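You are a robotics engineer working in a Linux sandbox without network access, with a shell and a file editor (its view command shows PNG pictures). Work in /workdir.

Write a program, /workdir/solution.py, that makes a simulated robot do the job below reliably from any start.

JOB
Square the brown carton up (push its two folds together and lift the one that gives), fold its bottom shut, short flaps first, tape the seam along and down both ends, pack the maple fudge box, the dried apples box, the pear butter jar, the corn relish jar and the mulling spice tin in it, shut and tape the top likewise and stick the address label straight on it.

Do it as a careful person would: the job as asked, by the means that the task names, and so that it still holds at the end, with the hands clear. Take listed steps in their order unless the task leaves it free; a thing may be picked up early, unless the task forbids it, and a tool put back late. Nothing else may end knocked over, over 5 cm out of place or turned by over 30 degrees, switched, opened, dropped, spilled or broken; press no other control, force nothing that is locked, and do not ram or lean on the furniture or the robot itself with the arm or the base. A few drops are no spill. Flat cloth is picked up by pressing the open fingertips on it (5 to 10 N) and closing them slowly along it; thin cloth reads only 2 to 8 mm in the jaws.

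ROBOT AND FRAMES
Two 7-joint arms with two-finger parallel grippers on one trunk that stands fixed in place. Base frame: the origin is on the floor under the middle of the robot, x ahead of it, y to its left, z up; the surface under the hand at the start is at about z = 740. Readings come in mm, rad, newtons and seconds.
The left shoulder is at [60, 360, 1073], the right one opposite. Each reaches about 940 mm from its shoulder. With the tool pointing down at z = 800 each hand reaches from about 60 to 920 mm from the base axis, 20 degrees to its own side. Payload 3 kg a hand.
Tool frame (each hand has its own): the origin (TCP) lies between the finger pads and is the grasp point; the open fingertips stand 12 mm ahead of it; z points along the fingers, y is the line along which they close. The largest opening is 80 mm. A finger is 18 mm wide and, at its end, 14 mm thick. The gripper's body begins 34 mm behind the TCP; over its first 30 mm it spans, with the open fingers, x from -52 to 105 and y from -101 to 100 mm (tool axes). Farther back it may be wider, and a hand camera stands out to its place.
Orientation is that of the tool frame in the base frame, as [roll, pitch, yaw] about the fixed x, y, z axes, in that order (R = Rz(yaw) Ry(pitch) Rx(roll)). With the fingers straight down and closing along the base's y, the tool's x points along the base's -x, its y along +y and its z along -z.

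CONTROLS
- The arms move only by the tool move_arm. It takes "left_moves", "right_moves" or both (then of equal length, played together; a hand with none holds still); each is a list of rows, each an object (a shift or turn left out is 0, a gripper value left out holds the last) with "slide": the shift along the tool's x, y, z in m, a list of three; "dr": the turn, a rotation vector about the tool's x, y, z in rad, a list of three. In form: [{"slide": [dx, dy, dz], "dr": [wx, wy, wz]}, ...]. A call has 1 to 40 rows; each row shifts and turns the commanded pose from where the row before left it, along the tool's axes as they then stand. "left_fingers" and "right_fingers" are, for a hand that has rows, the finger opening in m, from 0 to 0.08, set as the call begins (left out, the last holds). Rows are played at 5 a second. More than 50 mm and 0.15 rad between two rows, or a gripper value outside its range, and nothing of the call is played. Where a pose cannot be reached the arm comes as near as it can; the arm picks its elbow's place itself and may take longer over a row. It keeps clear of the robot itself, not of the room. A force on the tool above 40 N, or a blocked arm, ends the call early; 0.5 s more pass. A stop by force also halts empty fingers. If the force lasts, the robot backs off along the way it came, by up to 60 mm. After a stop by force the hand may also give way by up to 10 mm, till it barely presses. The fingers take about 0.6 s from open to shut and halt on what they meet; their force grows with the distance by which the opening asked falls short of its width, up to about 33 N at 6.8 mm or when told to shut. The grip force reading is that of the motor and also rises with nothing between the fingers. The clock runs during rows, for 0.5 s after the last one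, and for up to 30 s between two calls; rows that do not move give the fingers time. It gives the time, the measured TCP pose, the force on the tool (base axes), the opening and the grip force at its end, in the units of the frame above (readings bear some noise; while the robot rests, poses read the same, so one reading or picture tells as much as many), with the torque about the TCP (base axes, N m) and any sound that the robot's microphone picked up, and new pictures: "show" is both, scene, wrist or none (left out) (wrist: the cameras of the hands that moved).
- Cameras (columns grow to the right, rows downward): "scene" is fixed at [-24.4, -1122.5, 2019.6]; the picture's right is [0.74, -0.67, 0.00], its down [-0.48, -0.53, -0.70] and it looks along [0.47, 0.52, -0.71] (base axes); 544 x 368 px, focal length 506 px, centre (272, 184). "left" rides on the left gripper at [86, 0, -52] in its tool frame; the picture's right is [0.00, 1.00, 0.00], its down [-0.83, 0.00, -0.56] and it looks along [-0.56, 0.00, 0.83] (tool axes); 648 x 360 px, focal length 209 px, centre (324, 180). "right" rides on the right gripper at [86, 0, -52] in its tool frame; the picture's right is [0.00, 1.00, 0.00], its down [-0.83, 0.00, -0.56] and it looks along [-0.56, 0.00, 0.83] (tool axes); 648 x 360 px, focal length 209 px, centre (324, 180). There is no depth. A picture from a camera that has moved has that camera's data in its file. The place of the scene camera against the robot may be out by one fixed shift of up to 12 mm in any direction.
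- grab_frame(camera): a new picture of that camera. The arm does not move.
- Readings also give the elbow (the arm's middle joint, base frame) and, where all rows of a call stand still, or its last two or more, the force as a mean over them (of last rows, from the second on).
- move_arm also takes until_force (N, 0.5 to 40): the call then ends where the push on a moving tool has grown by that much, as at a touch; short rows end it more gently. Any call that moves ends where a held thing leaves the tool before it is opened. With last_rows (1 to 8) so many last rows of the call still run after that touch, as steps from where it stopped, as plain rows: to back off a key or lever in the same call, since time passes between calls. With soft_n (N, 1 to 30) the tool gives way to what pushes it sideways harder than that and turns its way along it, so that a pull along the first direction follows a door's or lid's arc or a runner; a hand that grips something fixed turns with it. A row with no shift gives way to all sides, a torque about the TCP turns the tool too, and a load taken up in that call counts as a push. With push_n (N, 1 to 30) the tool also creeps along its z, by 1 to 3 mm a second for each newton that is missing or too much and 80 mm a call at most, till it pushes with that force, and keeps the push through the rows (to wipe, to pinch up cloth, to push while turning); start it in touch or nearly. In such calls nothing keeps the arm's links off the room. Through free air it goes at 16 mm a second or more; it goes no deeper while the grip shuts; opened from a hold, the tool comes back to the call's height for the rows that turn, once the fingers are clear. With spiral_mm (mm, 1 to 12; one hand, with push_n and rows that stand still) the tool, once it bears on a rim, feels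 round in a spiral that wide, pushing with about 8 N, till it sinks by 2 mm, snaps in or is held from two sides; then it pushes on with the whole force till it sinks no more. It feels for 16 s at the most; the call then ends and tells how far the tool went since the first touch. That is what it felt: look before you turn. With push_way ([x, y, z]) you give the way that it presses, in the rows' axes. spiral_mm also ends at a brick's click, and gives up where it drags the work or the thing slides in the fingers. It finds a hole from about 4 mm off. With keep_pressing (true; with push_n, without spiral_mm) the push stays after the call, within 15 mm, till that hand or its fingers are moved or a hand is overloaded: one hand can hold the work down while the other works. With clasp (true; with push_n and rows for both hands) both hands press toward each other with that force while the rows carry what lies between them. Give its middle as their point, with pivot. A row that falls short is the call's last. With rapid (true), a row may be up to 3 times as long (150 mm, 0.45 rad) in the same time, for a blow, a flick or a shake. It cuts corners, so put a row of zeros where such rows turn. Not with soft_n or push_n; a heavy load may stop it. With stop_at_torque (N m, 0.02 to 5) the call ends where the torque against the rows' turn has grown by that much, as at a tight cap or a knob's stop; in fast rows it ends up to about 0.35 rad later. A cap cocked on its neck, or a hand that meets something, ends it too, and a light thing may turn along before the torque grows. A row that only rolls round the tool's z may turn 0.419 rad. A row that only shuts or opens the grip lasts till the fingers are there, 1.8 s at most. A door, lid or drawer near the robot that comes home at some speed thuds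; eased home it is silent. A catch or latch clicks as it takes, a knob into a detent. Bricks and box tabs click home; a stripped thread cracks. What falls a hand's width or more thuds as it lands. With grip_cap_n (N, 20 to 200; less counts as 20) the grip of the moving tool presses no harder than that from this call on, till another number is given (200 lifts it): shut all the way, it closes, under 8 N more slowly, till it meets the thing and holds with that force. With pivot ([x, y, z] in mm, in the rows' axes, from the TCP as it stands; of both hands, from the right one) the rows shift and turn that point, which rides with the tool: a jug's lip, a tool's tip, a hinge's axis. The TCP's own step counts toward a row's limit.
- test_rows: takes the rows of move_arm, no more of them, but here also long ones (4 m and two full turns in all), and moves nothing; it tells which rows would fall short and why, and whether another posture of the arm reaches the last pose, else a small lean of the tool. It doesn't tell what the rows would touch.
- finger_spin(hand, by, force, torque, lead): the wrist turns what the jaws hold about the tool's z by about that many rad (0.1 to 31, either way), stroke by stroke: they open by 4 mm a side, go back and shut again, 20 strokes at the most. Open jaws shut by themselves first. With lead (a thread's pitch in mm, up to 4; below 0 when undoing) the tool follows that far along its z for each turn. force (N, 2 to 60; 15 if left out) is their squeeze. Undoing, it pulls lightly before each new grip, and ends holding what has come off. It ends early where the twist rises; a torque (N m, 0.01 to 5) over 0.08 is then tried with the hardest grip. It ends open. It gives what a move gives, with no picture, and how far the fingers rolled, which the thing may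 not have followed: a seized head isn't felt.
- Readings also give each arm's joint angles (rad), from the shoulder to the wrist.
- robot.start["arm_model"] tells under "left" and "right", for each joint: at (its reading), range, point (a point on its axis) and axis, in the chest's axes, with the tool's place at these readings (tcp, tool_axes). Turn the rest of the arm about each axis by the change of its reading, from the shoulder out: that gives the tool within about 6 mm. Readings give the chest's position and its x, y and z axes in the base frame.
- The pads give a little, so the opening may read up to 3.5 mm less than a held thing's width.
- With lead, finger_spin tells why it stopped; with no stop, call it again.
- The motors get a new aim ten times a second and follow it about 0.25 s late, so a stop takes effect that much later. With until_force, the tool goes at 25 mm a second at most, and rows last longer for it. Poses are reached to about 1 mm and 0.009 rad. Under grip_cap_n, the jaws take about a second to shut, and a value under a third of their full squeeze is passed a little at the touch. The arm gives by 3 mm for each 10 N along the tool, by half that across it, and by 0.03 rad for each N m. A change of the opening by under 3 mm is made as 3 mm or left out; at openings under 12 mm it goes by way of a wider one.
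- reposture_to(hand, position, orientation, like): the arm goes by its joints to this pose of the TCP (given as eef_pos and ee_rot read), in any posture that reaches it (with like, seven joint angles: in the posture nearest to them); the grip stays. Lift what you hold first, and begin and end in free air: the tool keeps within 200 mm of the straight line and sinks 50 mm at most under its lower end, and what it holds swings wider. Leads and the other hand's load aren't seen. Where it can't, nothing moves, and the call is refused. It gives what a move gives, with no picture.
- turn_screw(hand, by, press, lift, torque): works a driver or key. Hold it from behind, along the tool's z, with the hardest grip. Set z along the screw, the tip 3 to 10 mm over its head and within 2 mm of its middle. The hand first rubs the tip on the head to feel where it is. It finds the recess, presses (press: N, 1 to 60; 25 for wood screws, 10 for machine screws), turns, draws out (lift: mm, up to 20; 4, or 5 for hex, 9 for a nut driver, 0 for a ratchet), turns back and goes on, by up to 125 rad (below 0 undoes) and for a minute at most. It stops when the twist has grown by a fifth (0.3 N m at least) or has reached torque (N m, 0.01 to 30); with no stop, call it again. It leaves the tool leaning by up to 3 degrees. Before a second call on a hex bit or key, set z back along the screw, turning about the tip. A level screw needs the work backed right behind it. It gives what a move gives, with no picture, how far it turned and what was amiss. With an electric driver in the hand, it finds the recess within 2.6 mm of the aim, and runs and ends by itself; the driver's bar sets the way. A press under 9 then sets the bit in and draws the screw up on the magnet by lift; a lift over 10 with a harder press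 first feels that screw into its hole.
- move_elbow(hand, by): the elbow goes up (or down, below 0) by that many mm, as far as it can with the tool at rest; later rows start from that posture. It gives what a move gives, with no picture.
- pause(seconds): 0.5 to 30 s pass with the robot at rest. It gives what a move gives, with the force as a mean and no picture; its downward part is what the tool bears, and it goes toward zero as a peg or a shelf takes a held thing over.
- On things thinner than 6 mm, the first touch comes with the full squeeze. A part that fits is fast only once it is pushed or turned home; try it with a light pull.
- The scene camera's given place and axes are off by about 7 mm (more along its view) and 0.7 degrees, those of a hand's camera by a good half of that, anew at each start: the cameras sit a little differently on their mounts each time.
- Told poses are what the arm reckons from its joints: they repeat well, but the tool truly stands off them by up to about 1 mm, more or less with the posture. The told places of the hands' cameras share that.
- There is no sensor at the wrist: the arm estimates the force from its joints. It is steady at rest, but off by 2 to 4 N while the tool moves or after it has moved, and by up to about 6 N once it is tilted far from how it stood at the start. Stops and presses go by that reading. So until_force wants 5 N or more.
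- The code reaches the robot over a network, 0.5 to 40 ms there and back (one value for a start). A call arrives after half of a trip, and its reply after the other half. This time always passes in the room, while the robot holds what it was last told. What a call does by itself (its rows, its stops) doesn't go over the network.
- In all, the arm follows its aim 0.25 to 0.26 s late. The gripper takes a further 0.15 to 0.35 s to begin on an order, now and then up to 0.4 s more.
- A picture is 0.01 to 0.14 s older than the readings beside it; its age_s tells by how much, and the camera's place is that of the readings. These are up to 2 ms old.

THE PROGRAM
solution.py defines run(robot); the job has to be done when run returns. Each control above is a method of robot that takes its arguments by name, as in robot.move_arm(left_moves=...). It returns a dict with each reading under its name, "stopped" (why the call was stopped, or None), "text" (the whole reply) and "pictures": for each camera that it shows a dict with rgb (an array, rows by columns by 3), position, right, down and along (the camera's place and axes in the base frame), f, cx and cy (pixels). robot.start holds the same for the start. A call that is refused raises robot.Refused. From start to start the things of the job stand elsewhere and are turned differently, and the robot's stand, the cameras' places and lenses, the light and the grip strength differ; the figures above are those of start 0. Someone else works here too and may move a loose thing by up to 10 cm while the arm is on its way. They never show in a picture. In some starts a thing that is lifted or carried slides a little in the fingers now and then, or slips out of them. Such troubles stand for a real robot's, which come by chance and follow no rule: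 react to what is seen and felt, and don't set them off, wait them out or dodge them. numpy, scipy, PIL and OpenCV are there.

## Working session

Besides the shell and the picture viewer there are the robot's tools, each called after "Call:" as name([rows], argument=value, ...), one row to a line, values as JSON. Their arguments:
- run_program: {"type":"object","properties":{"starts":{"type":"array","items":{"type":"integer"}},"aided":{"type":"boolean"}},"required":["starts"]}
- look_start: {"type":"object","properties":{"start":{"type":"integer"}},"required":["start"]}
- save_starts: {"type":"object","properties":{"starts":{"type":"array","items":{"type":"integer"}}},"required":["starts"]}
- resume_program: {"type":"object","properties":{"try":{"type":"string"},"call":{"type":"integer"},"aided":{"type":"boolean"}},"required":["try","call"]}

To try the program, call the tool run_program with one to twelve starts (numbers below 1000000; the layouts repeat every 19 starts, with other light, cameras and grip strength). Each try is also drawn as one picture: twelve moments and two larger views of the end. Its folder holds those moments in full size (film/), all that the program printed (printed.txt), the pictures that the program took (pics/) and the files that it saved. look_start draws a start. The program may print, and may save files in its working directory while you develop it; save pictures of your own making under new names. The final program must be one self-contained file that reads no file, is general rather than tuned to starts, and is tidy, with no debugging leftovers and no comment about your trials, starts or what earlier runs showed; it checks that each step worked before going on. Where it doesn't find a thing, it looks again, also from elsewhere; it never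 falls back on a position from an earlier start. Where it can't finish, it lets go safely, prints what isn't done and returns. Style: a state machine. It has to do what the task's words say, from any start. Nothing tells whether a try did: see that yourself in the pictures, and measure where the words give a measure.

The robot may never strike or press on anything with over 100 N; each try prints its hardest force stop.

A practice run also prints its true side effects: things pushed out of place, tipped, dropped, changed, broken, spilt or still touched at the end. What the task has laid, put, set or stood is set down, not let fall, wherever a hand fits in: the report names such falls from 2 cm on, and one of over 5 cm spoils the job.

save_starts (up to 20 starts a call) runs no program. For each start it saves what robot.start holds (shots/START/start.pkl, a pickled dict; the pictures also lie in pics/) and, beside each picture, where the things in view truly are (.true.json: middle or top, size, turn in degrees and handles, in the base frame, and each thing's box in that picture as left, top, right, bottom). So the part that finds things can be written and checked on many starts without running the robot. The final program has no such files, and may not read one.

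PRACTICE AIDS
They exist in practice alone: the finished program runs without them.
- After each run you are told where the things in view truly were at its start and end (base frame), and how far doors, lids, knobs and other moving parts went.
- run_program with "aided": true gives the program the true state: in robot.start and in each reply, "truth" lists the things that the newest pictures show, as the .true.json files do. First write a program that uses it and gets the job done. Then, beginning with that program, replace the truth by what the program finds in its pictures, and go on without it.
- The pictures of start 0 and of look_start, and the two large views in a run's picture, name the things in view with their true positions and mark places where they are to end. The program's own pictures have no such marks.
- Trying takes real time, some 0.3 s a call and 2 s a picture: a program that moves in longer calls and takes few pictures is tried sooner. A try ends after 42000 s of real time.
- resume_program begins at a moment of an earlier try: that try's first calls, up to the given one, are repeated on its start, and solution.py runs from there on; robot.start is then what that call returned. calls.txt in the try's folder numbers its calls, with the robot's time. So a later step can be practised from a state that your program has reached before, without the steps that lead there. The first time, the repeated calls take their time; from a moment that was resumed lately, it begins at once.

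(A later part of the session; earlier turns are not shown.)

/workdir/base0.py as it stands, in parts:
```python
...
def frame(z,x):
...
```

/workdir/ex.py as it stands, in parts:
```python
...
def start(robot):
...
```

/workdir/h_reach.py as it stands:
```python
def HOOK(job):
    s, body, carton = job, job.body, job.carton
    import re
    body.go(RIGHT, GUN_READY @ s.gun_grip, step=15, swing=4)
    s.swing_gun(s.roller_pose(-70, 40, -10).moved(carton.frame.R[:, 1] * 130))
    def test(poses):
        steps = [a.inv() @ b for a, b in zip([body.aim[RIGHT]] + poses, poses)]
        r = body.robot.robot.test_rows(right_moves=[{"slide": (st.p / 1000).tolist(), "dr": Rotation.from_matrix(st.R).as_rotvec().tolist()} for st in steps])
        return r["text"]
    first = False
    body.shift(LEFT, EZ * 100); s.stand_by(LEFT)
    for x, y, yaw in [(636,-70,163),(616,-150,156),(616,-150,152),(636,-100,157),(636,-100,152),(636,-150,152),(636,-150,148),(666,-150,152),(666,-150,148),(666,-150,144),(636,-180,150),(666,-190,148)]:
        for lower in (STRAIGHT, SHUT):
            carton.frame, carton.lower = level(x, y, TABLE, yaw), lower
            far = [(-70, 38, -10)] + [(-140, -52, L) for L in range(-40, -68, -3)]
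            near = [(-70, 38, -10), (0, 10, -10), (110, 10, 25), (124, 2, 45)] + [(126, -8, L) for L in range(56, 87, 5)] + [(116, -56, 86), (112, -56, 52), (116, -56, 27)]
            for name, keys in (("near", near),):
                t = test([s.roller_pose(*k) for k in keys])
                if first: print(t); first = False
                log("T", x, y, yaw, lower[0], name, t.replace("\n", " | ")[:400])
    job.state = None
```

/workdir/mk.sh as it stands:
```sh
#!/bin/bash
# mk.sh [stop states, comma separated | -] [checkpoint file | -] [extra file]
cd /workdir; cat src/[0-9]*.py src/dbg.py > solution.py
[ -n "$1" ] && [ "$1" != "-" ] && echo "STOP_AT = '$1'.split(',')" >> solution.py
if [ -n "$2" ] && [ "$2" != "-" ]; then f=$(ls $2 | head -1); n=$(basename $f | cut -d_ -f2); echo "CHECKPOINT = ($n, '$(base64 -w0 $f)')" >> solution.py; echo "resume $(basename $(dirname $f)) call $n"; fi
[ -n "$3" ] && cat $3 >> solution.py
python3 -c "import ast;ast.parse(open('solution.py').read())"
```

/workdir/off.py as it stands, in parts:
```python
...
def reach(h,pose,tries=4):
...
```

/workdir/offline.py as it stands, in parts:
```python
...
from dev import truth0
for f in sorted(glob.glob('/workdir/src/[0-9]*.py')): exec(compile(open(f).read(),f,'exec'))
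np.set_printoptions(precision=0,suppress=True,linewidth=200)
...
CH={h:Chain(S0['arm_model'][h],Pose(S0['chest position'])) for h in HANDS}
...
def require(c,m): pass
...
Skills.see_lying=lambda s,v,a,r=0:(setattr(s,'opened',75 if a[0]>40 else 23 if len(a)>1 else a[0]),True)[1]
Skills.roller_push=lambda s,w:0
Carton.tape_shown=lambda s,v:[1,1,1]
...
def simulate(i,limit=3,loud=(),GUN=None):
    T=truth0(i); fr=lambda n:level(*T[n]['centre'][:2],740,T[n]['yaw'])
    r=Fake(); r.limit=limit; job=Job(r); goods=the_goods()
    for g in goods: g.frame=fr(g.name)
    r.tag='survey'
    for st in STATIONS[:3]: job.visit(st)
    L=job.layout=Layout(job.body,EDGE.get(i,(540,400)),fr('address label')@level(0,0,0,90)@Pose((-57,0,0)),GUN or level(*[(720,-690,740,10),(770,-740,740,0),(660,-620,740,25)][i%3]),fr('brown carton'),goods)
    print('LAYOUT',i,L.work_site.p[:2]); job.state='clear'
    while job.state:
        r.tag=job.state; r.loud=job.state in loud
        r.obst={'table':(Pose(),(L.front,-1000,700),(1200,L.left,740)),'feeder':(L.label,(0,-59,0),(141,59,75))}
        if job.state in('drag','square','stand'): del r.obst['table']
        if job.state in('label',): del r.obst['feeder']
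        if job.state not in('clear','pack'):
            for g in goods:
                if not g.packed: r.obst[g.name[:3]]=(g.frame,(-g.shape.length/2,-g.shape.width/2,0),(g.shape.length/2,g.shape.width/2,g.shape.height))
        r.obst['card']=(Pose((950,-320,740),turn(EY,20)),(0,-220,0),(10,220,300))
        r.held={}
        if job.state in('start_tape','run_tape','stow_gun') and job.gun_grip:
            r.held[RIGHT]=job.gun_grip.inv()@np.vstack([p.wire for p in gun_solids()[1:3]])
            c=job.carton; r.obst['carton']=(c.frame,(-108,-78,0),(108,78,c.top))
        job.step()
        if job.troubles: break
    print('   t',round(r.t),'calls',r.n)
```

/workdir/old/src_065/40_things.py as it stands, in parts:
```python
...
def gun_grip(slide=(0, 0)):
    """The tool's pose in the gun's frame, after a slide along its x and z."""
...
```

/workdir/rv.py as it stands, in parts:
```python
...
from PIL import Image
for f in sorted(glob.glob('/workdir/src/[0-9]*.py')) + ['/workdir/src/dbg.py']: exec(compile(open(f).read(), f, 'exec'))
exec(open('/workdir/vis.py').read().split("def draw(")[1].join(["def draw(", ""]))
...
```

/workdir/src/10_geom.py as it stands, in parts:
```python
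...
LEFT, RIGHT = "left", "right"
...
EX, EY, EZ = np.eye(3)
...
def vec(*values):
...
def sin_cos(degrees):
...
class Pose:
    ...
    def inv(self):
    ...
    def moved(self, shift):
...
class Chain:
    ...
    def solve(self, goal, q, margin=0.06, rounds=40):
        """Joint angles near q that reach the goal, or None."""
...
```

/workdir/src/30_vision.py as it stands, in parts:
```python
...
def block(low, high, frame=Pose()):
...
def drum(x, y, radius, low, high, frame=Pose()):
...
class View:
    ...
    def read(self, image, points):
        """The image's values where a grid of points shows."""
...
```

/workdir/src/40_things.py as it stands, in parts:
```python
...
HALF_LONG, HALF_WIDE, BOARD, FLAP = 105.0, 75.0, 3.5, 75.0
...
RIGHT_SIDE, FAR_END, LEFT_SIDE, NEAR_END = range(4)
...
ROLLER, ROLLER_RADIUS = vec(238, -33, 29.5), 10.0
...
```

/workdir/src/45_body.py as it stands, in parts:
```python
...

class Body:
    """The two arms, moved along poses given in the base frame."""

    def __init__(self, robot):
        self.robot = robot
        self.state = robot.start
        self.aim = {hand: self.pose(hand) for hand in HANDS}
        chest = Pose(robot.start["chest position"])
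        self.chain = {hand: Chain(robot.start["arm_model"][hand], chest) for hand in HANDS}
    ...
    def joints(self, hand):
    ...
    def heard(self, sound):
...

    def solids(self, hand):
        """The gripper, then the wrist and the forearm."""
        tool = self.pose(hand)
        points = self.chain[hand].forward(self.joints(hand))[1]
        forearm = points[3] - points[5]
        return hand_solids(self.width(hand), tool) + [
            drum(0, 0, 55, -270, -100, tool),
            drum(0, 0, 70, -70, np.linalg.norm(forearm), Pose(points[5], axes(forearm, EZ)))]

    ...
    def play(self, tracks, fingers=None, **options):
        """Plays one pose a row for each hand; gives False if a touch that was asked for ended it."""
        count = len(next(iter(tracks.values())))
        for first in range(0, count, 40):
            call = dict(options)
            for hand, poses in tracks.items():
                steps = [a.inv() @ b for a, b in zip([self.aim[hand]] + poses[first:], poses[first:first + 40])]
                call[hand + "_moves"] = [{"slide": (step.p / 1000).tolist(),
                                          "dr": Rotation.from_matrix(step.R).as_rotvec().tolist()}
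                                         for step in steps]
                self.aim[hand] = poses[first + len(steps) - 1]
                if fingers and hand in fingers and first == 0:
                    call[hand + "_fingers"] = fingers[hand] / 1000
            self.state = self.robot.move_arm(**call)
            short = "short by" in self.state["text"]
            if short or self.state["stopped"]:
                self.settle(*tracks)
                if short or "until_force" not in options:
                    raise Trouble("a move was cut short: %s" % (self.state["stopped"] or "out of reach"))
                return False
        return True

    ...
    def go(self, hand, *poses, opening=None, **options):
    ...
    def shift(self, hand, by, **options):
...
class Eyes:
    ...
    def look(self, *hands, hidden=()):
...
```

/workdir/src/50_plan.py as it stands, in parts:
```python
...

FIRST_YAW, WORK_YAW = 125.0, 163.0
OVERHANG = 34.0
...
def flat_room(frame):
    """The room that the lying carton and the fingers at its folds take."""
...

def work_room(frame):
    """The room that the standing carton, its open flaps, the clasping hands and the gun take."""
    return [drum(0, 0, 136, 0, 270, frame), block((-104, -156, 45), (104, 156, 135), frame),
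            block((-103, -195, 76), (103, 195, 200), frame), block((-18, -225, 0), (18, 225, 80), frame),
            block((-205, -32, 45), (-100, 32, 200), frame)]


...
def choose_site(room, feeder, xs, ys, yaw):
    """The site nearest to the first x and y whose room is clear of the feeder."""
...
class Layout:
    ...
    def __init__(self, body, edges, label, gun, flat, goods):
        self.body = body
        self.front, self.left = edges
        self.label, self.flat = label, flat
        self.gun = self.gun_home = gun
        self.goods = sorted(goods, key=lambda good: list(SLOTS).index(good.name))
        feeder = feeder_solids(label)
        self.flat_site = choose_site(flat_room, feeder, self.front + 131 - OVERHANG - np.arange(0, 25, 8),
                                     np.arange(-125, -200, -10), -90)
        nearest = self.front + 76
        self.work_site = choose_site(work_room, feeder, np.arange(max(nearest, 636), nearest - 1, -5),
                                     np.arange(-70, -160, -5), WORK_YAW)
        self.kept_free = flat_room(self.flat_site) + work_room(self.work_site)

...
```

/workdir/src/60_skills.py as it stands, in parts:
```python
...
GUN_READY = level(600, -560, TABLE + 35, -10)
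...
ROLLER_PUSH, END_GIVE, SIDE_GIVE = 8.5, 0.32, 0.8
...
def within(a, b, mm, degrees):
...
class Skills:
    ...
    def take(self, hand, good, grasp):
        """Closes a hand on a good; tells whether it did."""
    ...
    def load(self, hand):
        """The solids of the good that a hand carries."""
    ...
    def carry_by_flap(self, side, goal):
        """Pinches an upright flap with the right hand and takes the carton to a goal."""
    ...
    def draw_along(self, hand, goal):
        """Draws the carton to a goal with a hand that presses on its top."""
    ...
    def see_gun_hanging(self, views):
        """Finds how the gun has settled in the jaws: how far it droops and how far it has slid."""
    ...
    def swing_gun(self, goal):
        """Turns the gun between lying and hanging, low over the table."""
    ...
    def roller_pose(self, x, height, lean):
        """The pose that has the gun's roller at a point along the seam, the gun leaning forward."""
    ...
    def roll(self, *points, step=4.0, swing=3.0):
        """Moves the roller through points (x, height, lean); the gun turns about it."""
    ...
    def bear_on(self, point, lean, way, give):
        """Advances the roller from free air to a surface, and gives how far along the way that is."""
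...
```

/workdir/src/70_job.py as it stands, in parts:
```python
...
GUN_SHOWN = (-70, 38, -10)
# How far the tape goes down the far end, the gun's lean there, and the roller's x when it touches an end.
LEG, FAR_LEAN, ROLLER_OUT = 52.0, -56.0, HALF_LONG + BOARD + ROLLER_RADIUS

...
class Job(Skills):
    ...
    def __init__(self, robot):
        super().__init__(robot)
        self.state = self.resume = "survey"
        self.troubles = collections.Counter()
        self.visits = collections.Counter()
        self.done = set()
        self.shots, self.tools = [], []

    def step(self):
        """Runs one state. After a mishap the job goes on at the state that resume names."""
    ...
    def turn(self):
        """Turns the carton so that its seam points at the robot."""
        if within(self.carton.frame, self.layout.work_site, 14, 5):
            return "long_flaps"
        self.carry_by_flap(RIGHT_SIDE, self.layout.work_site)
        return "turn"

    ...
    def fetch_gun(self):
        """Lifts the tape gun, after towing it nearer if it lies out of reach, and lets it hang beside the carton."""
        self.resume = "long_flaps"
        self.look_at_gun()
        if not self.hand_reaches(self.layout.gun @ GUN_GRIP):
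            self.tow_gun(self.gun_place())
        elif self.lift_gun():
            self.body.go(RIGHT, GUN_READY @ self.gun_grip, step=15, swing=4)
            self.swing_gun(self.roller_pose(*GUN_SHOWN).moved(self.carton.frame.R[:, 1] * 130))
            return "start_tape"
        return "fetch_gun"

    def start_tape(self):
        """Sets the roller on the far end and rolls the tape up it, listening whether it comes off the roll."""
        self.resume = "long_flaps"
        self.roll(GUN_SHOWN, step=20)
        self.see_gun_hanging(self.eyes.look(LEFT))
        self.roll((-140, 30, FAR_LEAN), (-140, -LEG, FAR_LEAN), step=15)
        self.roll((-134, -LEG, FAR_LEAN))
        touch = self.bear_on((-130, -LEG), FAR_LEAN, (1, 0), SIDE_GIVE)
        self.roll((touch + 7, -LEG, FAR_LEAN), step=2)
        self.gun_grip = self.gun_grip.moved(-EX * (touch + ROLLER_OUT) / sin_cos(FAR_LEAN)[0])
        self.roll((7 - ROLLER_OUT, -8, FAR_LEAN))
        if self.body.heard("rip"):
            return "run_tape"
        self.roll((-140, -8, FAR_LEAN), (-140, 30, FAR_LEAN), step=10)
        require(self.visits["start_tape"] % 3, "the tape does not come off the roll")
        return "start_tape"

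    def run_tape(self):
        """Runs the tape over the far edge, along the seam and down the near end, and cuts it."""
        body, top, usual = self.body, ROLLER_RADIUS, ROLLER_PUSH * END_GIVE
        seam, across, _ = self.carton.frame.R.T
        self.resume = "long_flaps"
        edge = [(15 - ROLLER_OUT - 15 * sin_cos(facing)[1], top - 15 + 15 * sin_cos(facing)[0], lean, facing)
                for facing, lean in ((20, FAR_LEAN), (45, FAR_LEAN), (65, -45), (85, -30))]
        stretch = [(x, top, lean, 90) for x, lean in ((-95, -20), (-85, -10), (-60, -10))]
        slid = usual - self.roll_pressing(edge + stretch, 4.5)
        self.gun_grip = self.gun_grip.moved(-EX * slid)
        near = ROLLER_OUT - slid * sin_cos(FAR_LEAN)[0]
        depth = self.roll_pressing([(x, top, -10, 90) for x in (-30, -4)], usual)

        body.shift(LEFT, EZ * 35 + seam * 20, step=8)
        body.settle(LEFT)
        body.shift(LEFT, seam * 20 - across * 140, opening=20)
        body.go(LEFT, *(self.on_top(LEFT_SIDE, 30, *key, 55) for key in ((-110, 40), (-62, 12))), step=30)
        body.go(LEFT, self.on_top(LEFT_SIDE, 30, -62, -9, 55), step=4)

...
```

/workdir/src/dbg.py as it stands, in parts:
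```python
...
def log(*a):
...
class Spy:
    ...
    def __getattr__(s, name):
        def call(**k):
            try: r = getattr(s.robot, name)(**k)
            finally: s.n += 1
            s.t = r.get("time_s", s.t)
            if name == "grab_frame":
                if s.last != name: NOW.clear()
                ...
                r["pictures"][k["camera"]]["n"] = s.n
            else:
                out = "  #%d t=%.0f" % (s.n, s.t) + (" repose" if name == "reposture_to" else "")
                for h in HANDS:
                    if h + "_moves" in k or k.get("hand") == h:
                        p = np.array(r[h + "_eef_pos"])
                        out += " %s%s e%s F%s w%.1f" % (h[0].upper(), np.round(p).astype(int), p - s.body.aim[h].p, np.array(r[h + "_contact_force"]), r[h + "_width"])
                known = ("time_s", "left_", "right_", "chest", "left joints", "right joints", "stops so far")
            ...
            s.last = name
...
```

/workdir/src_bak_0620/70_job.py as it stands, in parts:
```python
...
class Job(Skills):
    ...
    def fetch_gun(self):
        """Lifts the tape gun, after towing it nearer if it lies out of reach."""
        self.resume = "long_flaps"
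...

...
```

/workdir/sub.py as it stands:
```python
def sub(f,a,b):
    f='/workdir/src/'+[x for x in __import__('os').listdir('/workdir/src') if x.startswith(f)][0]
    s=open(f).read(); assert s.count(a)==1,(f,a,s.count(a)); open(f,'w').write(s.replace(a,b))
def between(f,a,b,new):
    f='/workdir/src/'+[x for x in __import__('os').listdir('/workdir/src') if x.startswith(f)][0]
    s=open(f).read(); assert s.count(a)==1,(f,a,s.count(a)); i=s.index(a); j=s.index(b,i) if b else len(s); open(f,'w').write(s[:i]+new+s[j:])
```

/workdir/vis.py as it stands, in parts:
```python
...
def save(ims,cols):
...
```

```bash
cd /workdir && cat > /tmp/ed.py <<'EOF'
import sys; sys.path.insert(0,'/workdir')
from sub import *
sub('50','FIRST_YAW, WORK_YAW = 125.0, 163.0','''# The carton's yaw when it is stood up, when it is taped and when it is packed.
FIRST_YAW, TAPE_YAW, PACK_YAW = 125.0, 150.0, 163.0''')
sub('50','''def work_room(frame):
    """The room that the standing carton, its open flaps, the clasping hands and the gun take."""
    return [drum(0, 0, 136, 0, 270, frame), block((-104, -156, 45), (104, 156, 135), frame),
            block((-103, -195, 76), (103, 195, 200), frame), block((-18, -225, 0), (18, 225, 80), frame),
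            block((-205, -32, 45), (-100, 32, 200), frame)]
''','''def pack_room(frame):
    """The room that the standing carton, its open flaps and the clasping hands take."""
    return [drum(0, 0, 136, 0, 270, frame), block((-104, -156, 45), (104, 156, 135), frame),
            block((-103, -195, 76), (103, 195, 200), frame), block((-18, -225, 0), (18, 225, 80), frame)]


def tape_room(frame):
    """The room that the standing carton and the gun at its far end take."""
    return [drum(0, 0, 136, 0, 270, frame), block((-320, -32, 15), (-100, 32, 200), frame)]
''')
sub('50','''        self.work_site = choose_site(work_room, feeder, np.arange(max(nearest, 636), nearest - 1, -5),
                                     np.arange(-70, -160, -5), WORK_YAW)
        self.kept_free = flat_room(self.flat_site) + work_room(self.work_site)''','''        self.pack_site = choose_site(pack_room, feeder, np.arange(max(nearest, 636), nearest - 1, -5),
                                     np.arange(-70, -160, -5), PACK_YAW)
        self.tape_site = choose_site(tape_room, feeder, [max(nearest, 622)], np.arange(-170, -220, -5), TAPE_YAW)
        self.kept_free = flat_room(self.flat_site) + pack_room(self.pack_site) + tape_room(self.tape_site)''')
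import re
for f in ('src/50_plan.py','src/70_job.py','src/dbg.py','offline.py'):
    s=open(f).read().replace('work_site','pack_site').replace('WORK_YAW','PACK_YAW'); open(f,'w').write(s)
sub('70','''        if within(self.carton.frame, self.layout.pack_site, 14, 5):
            return "long_flaps"
        self.carry_by_flap(RIGHT_SIDE, self.layout.pack_site)''','''        if within(self.carton.frame, self.layout.tape_site, 12, 3):
            return "long_flaps"
        self.carry_by_flap(RIGHT_SIDE, self.layout.tape_site)''')
sub('70','"""Turns the carton so that its seam points at the robot."""','"""Takes the carton to where it is taped."""')
sub('70','''        if not within(carton.frame, self.layout.pack_site, 25, 8):
            body.shift(RIGHT, across * 100)
            self.draw_along(LEFT, self.layout.pack_site)''','''        if not within(carton.frame, self.layout.tape_site, 20, 5):
            body.shift(RIGHT, across * 130)
            self.draw_along(LEFT, self.layout.tape_site)''')
sub('70','''        """Lifts the tape gun, after towing it nearer if it lies out of reach, and lets it hang beside the carton."""''','''        """Lifts the tape gun, after towing it nearer if it lies out of reach."""''')
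sub('70','''            self.body.go(RIGHT, GUN_READY @ self.gun_grip, step=15, swing=4)
            self.swing_gun(self.roller_pose(*GUN_SHOWN).moved(self.carton.frame.R[:, 1] * 130))
            return "start_tape"
        return "fetch_gun"
''','''            return "hang_gun"
        return "fetch_gun"

    def hang_gun(self):
        """Turns the roller downward, and undoes the gun's droop by laying its side against the carton."""
        body, across = self.body, self.carton.frame.R[:, 1]
        self.resume = "long_flaps"
        touching = self.roller_pose(-50, -22, 0).moved(across * (HALF_WIDE + BOARD + ROLLER[2]))
        body.go(RIGHT, GUN_READY @ self.gun_grip, step=15, swing=4)
        self.swing_gun(touching.moved(across * 65))
        body.go(RIGHT, touching.moved(across * -2), step=5)
        body.go(RIGHT, touching.moved(across * 15), touching.moved(across * 15 + EZ * 65), step=15)
        return "start_tape"
''')
between('70','    def start_tape','    def run_tape','''    def start_tape(self):
        """Sets the roller on the far end and rolls the tape up it, listening whether it comes off the roll."""
        self.resume = "long_flaps"
        self.roll(GUN_SHOWN, step=20)
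        self.see_gun_hanging(self.eyes.look(LEFT))
        lean = self.far_lean = next((lean for lean in range(-56, -30, 4) if self.body.can_go(
            RIGHT, self.roller_pose(-140, 30, lean), self.roller_pose(-142, -LEG, lean - 1))), -30)
        self.roll((-138, 30, lean), (-138, -LEG, lean), step=15)
        self.roll((-134, -LEG, lean))
        touch = self.bear_on((-130, -LEG), lean, (1, 0), SIDE_GIVE)
        self.roll((touch + 7, -LEG, lean), step=2)
        self.gun_grip = self.gun_grip.moved(-EX * (touch + ROLLER_OUT) / sin_cos(lean)[0])
        self.roll((7 - ROLLER_OUT, -8, lean))
        if self.body.heard("rip"):
            return "run_tape"
        self.roll((-138, -8, lean), (-138, 30, lean), step=10)
        require(self.visits["start_tape"] % 3, "the tape does not come off the roll")
        return "start_tape"

''')
sub('70','''for facing, lean in ((20, FAR_LEAN), (45, FAR_LEAN), (65, -45), (85, -30))]''','''for facing, lean in ((20, self.far_lean), (45, self.far_lean), (65, 0.8 * self.far_lean), (85, -30))]''')
sub('70','slid * sin_cos(FAR_LEAN)[0]','slid * sin_cos(self.far_lean)[0]')
sub('70','''# How far the tape goes down the far end, the gun's lean there, and the roller's x when it touches an end.
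LEG, FAR_LEAN, ROLLER_OUT = 52.0, -56.0, HALF_LONG + BOARD + ROLLER_RADIUS''','''# How far the tape goes down the far end, and the roller's x when it touches an end.
LEG, ROLLER_OUT = 52.0, HALF_LONG + BOARD + ROLLER_RADIUS''')
sub('70','''        self.shots, self.tools = [], []
''','''        self.shots, self.tools = [], []
        self.far_lean = 0.0
''')
sub('45','''    def solids(self, hand):''','''    def can_go(self, hand, *poses):
        """Asks the robot whether a hand could go through these poses from where it is."""
        answer = self.robot.test_rows(**{hand + "_moves": rows_through([self.aim[hand], *poses])})
        return "fall short" not in answer["text"]

    def solids(self, hand):''')
sub('45','''                steps = [a.inv() @ b for a, b in zip([self.aim[hand]] + poses[first:], poses[first:first + 40])]
                call[hand + "_moves"] = [{"slide": (step.p / 1000).tolist(),
                                          "dr": Rotation.from_matrix(step.R).as_rotvec().tolist()}
                                         for step in steps]
                self.aim[hand] = poses[first + len(steps) - 1]
''','''                stretch = poses[first:first + 40]
                call[hand + "_moves"] = rows_through([self.aim[hand], *stretch])
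                self.aim[hand] = stretch[-1]
''')
sub('45','''class Body:''','''def rows_through(poses):
    """The rows that take a tool from the first of these poses through the others."""
    steps = [a.inv() @ b for a, b in zip(poses, poses[1:])]
    return [{"slide": (step.p / 1000).tolist(), "dr": Rotation.from_matrix(step.R).as_rotvec().tolist()}
            for step in steps]


class Body:''')
sub('dbg','''            else:
                out = "  #%d''','''            elif name == "test_rows":
                log("  #%d test" % s.n, r["text"][:80].replace("\\n", " "))
            else:
                out = "  #%d''')
sub('dbg','''np.array(r[h + "_contact_force"]), r[h + "_width"])''','''np.array(r[h + "_contact_force"]), r[h + "_width"]) + (" g%.0f" % r[h + "_grasp_force"] if h + "_fingers" in k and r[h + "_grasp_force"] > 5 else "")''')
s=open('offline.py').read()
s=s.replace("job.state in('start_tape',","job.state in('hang_gun','start_tape',")
s=s.replace("Skills.roller_push=","Body.can_go=lambda s,h,*p:CH[h].solve(p[-1].moved(vec(-18,0,0)),s.joints(h),rounds=100) is not None\nSkills.roller_push=")
s=s.replace("print('LAYOUT',i,L.pack_site.p[:2])","print('LAYOUT',i,L.pack_site.p[:2],L.tape_site.p[:2])")
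open('offline.py','w').write(s)
EOF
python3 /tmp/ed.py; grep -c . runs/084*/calls.txt; tail -4 runs/084*/calls.txt | cut -c1-200; cat > /tmp/o1.py <<'EOF'
import sys; sys.path.insert(0,'/workdir')
exec(open('/workdir/offline.py').read())
for i in map(int,sys.argv[1:]): simulate(i,limit=5)
EOF
(python3 /tmp/o1.py 8 13 > /tmp/a.txt 2>&1 & python3 /tmp/o1.py 11 2 > /tmp/b.txt 2>&1; wait); cat /tmp/a.txt /tmp/b.txt | grep -v "run_tape.*UNR\|stow_gun.*UNR\|check_tape.*UNR" | cut -c1-200 | head -70
```

```text
203
200 364.8 s test_rows
201 364.8 s test_rows
202 364.8 s test_rows
203 364.8 s test_rows
LAYOUT 8 [636. -70.] [ 622. -170.]
  121 start_tape R[-14 64 10 57 90 69 113] UNREACH R20..R22/27 
The parcel is done.
   t 846 calls 369
LAYOUT 13 [666. -75.] [ 666. -170.]
  16 clear L[14 59 10 79 -19 28 -37]  Lfing-feeder:-6
  17 clear L[14 59 10 79 -19 28 -37]  Lbody1-feeder:0
  18 clear L[13 56 11 81 -18 29 -37]  Lfing-feeder:1
  79 long_flaps L[30 56 20 37 -17 89 -72] R[-9 -6 -2 136 53 49 -107] UNREACH L8..L9/10 
  81 long_flaps L[30 56 20 37 -17 89 -72] UNREACH L0..L2/3 
  82 long_flaps L[30 63 20 41 -18 78 -77] UNREACH L0..L0/8 
  84 long_flaps L[31 63 20 35 -18 83 -77] UNREACH L2..L6/7 
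  85 long_flaps L[31 26 7 103 -15 24 19] UNREACH L0..L0/15 
  111 start_tape R[-11 58 10 53 88 66 112] UNREACH R16..R23/24 
  164 flip L[12 67 29 32 8 88 -95] R[-4 -3 4 138 53 39 -101] UNREACH L8..L9/11 
  165 flip L[7 77 38 34 20 84 -103] R[-9 29 5 130 107 64 -159] UNREACH L6..L12/13 
  166 flip L[7 77 38 34 20 84 -103] R[-8 29 5 129 108 63 -159] UNREACH L0..L3/4 
  167 flip L[7 77 38 34 20 84 -103] R[-8 23 6 131 107 62 -155] UNREACH L0..L6/7 
  168 flip L[-18 57 43 92 60 53 1] R[-12 27 20 127 114 58 -27] UNREACH L0..L0/40 
  171 flip L[-8 65 31 76 50 67 51] R[-13 39 18 118 96 58 24]  Lbody3-feeder:2
  290 start_tape R[-11 68 10 46 88 67 112] UNREACH R17..R23/24 Rbody1-card:-2
  291 start_tape R[-11 68 10 46 88 67 112] UNREACH R0..R0/1 Rbody1-card:0
  292 start_tape R[-11 76 11 44 89 67 108] UNREACH R0..R0/4 Rbody1-card:3
The parcel is done.
   t 836 calls 375
LAYOUT 11 [636. -70.] [ 622. -170.]
  25 clear L[20 68 24 60 -27 57 -76]  Lbody1-feeder:0
  26 clear L[20 68 24 60 -27 57 -76]  Lbody1-feeder:0
  27 clear L[20 65 25 62 -27 58 -76]  Lbody1-feeder:0
  121 start_tape R[-14 64 10 57 90 69 113] UNREACH R20..R22/27 
The parcel is done.
   t 847 calls 369
LAYOUT 2 [626. -70.] [ 622. -170.]
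  25 clear L[28 61 8 69 -9 50 86]  Lbody1-feeder:0
  26 clear L[28 61 8 69 -9 50 86]  Lbody1-feeder:0
  27 clear L[27 58 8 70 -9 52 86]  Lbody1-feeder:0
  112 start_tape R[-14 64 10 57 90 69 113] UNREACH R20..R22/27 
The parcel is done.
   t 812 calls 352
```

```bash
cd /workdir && python3 - <<'EOF'
import sys; sys.path.insert(0,'/workdir')
from sub import *
sub('50','''        self.tape_site = choose_site(tape_room, feeder, [max(nearest, 622)], np.arange(-170, -220, -5), TAPE_YAW)''','''        x = max(nearest, 622)
        self.tape_site = choose_site(tape_room, feeder, [x], x - 792 - np.arange(0, 50, 5), TAPE_YAW)''')
s=open('h_reach.py').read()
import re
s=re.sub(r"for x, y, yaw in \[.*\]:","for x, y, yaw in [(622,-170,150),(622,-170,147),(612,-160,150),(612,-160,147),(666,-126,150),(666,-126,147),(656,-116,150),(666,-140,150),(666,-126,153)]:",s)
s=s.replace("near = [(-70, 38, -10), (0, 10, -10), (110, 10, 25), (124, 2, 45)] + [(126, -8, L) for L in range(56, 87, 5)]","near = [(-70, 38, -10), (0, 10, -10), (110, 10, 25), (124, 2, 45)] + [(126, -8, L) for L in range(51, 87, 5)]")
s=s.replace("(116, -56, 86), (112, -56, 52), (116, -56, 27)","(116, -56, 86), (114, -56, 74), (113, -56, 63), (112, -56, 52), (116, -56, 27)")
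s=s.replace("    s, body, carton = job, job.body, job.carton\n","    s, body, carton = job, job.body, job.carton\n    s.layout.pack_site = s.layout.work_site\n")
open('h_reach.py','w').write(s)
EOF
python3 /tmp/o1.py 17 | grep -v "run_tape.*UNR\|stow_gun.*UNR\|check_tape.*UNR\| clear " | cut -c1-200; ./mk.sh - 'runs/077_start46/ck_165_tape.bin' h_reach.py
```

```text
LAYOUT 17 [666. -75.] [ 666. -126.]
  116 start_tape R[-8 72 11 42 88 64 114] UNREACH R17..R19/24 
  162 flip L[4 86 39 32 30 88 -111] R[-6 29 7 130 112 62 -161] UNREACH L12..L12/13 
  163 flip L[5 87 40 33 30 87 -112] R[-5 30 8 128 113 60 -160] UNREACH L0..L0/4 
  279 start_tape R[-7 80 11 34 87 64 114] UNREACH R22..R23/24 Rbody1-card:-2
  280 start_tape R[-7 83 12 32 87 64 113]  Rbody1-card:0
  281 start_tape R[-9 74 13 46 89 63 106]  Rbody1-card:3
The parcel is done.
   t 810 calls 356
resume 077_start46 call 165
```

Call:
resume_program(try="077_start46", call=165, aided=false)

```text
start 46: the program ran to its end; ended at 370 s after 23 calls; force stops 0; side effects: parcel gun is still touched; picture: runs/086_start46/film.png
truly, at the start (base frame, mm): brown carton middle [672.0, -370.0, 742.0], turned -81.0 degrees; maple fudge box middle [706.0, -142.0, 758.0], turned -126.0 degrees; brown carton inside top [623.0, -378.0, 818.0], turned -81.0 degrees; dried apples box middle [745.0, -26.0, 762.0], turned -31.0 degrees; pear butter jar middle [604.0, -150.0, 763.0], turned -89.0 degrees; corn relish jar middle [607.0, -72.0, 763.0], turned 130.0 degrees; mulling spice tin middle [659.0, 67.0, 760.0], turned 158.0 degrees; address label middle [861.0, -50.0, 815.0], turned -81.0 degrees; brown carton left bottom flap middle [579.0, -355.0, 748.0], turned to 0.0 degrees (shut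 90.0, open 0.0); brown carton front bottom flap middle [579.0, -385.0, 742.0], turned to 0.0 degrees (shut 90.0, open 0.0); brown carton back bottom flap middle [603.0, -533.0, 751.0], turned to 0.0 degrees (shut 90.0, open 0.0); brown carton left wall middle [667.0, -340.0, 748.0], turned to 2.0 degrees (shut 90.0, open 0.0); brown carton back wall middle [696.0, -518.0, 751.0], turned to 178.0 degrees (shut 90.0, open 0.0); brown carton left top flap middle [756.0, -326.0, 748.0], turned to 0.0 degrees (shut 90.0, open 0.0); brown carton front top flap middle [765.0, -355.0, 742.0], turned to 0.0 degrees (shut 90.0, open 0.0); brown carton back top flap middle [788.0, -503.0, 751.0], turned to 0.0 degrees (shut 90.0, open 0.0)
truly, at the end (base frame, mm): brown carton middle [619.0, -175.0, 871.0], turned -18.0 degrees; maple fudge box middle [583.0, 161.0, 758.0], turned -107.0 degrees; pear butter jar middle [704.0, 154.0, 763.0], turned -156.0 degrees; corn relish jar middle [777.0, 214.0, 763.0], turned 63.0 degrees; mulling spice tin middle [696.0, 224.0, 760.0], turned 92.0 degrees; address label middle [861.0, -50.0, 815.0], turned -81.0 degrees; red tape gun middle [746.0, -261.0, 1101.0], turned 120.0 degrees; brown carton front bottom flap middle [628.0, -147.0, 951.0], turned to 51.6 degrees (shut 90.0, open 0.0); brown carton right bottom flap middle [712.0, -123.0, 924.0], turned to 88.7 degrees (shut 90.0, open 0.0); brown carton back bottom flap middle [663.0, -60.0, 950.0], turned to 52.7 degrees (shut 90.0, open 0.0); brown carton left bottom flap middle [580.0, -83.0, 924.0], turned to 88.7 degrees (shut 90.0, open 0.0); brown carton back wall middle [672.0, -31.0, 871.0], turned to 92.5 degrees (shut 90.0, open 0.0); brown carton left wall middle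 [544.0, -70.0, 871.0], turned to 87.5 degrees (shut 90.0, open 0.0); brown carton back top flap middle [672.0, -32.0, 778.0], turned to 1.3 degrees (shut 90.0, open 0.0)
truly, parts that move: brown carton left bottom flap turns from 90 (shut) to 0 (open) degrees: 0 at the start, 0 to 89.7 on the way, 88.7 at the end; brown carton front bottom flap turns from 90 (shut) to 0 (open) degrees: 0 at the start, 0 to 88.5 on the way, 51.6 at the end; brown carton back bottom flap turns from 90 (shut) to 0 (open) degrees: 0 at the start, 0 to 90 on the way, 52.7 at the end; brown carton left wall turns from 90 (shut) to 0 (open) degrees: 2 at the start, 2 to 87.5 on the way, 87.5 at the end; brown carton back wall turns from 90 (shut) to 0 (open) degrees: 178 at the start, 92.5 to 178 on the way, 92.5 at the end; brown carton left top flap turns from 90 (shut) to 0 (open) degrees: 0 at the start, 0 to 0 on the way, 0 at the end; brown carton front top flap turns from 90 (shut) to 0 (open) degrees: 0 at the start, 0 to 0 on the way, 0 at the end; brown carton back top flap turns from 90 (shut) to 0 (open) degrees: 0 at the start, 0 to 1.8 on the way, 1.3 at the end
ended #170 t=370
```

```bash
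cd /workdir && grep "^T " runs/086*/log.txt | sed -e 's/right hand would fall short: //; s/(1 is at the shoulder)//; s/; no clear posture.*//' | cut -c1-150
```

```text
T 622 -170 150 0 near every row is in reach
T 622 -170 150 90 near every row is in reach
T 622 -170 147 0 near row 7, 8, 9 (row 7: joint 5 at its end ; short by 15.0 mm and 0.07 rad; another posture of the arm reaches the last pose)
T 622 -170 147 90 near every row is in reach
T 612 -160 150 0 near every row is in reach
T 612 -160 150 90 near every row is in reach
T 612 -160 147 0 near row 6, 7, 8, 9, 10, 11, 12 (row 6: joint 5 at its end ; short by 15.0 mm and 0.07 rad; another posture of the arm reaches the la
T 612 -160 147 90 near every row is in reach
T 666 -126 150 0 near every row is in reach
T 666 -126 150 90 near every row is in reach
T 666 -126 147 0 near row 7, 8, 9, 10, 11, 12, 13, 14, 15 (row 7: joint 5 at its end ; short by 17.0 mm and 0.087 rad; another posture of the arm reac
T 666 -126 147 90 near every row is in reach
T 656 -116 150 0 near every row is in reach
T 656 -116 150 90 near every row is in reach
T 666 -140 150 0 near every row is in reach
T 666 -140 150 90 near every row is in reach
T 666 -126 153 0 near every row is in reach
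T 666 -126 153 90 near every row is in reach
```

```bash
cd /workdir && ls shots/13 shots/13/pics; python3 - <<'EOF'
from PIL import Image
ims=[Image.open('/workdir/shots/%d/pics/000_%s.png'%(i,c)) for i in (0,13) for c in ('scene','right')]
W=Image.new('RGB',(544+648,368*2))
for k,im in enumerate(ims): W.paste(im,((k%2)*544,(k//2)*368))
W.save('/workdir/v/a.png')
EOF
```

```text
shots/13:
pics
start.pkl

shots/13/pics:
000_left.json
000_left.png
000_left.true.json
000_right.json
000_right.png
000_right.true.json
000_scene.json
000_scene.png
000_scene.true.json
```

View /workdir/v/a.png

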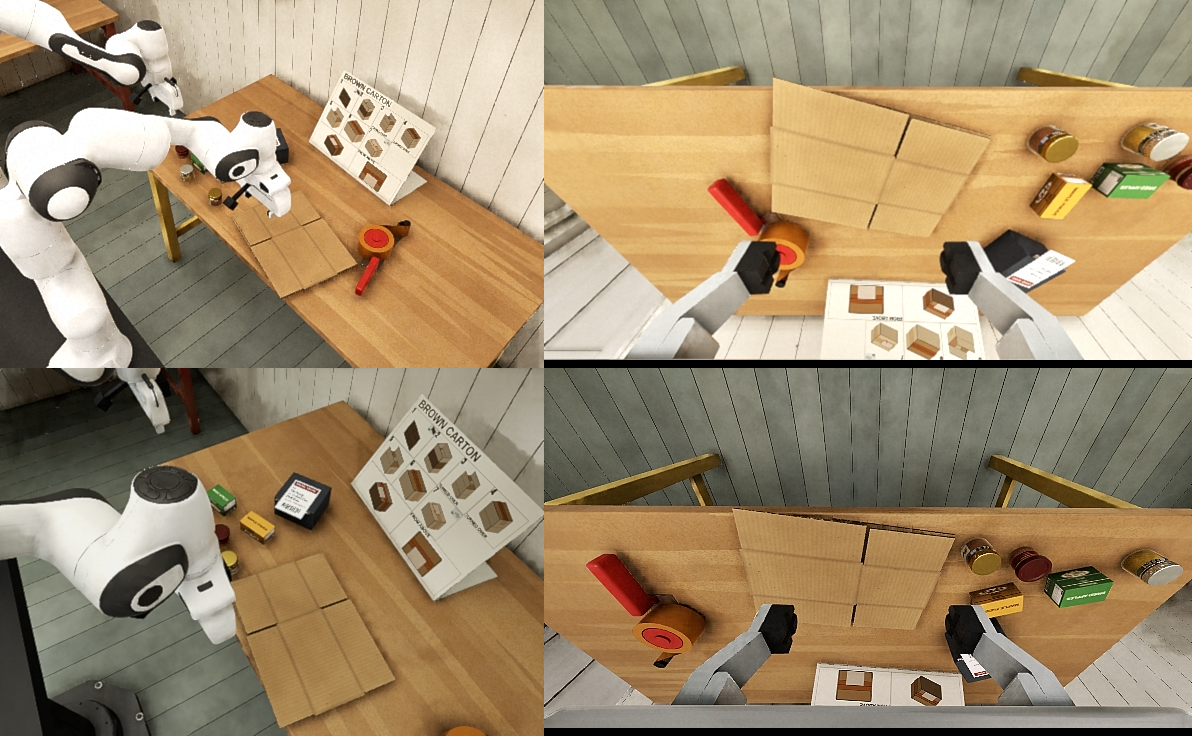

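```bash
cd /workdir && python3 - <<'EOF'
import pickle,numpy as np
np.set_printoptions(precision=0,suppress=True)
def ray(p,u,v): return np.array(p['position']),np.array(p['along'])+np.array(p['right'])*(u-p['cx'])/p['f']+np.array(p['down'])*(v-p['cy'])/p['f']
def onz(p,u,v,z=740):
    o,d=ray(p,u,v); return o+d*(z-o[2])/d[2]
for i,rc,sc,top in ((0,[(283,281),(400,278)],[(310,145),(392,206)],(435,128)),(13,[(273,296),(419,298)],[(353,162),(436,232)],(540,130))):
    P=pickle.load(open('shots/%d/start.pkl'%i,'rb'))['pictures']
    print(i,[onz(P['right'],*a) for a in rc],[onz(P['scene'],*a) for a in sc])
    f=onz(P['scene'],*sc[1]); o,d=ray(P['scene'],*top); print('top',o+d*(f[1]-o[1])/d[1])
EOF
```

```text
0 [array([1056., -535.,  740.]), array([1042., -199.,  740.])] [array([1072., -123.,  740.]), array([1055., -535.,  740.])]
top [1202. -535. 1001.]
13 [array([1042., -331.,  740.]), array([1054.,   75.,  740.])] [array([1005.,  -60.,  740.]), array([1053., -336.,  740.])]
top [1169. -336. 1045.]
```

```bash
cd /workdir && sed -i 's/125.0, 150.0, 163.0/125.0, 152.0, 163.0/' src/50_plan.py && ./mk.sh fold_out
```

```text
(no output)
```

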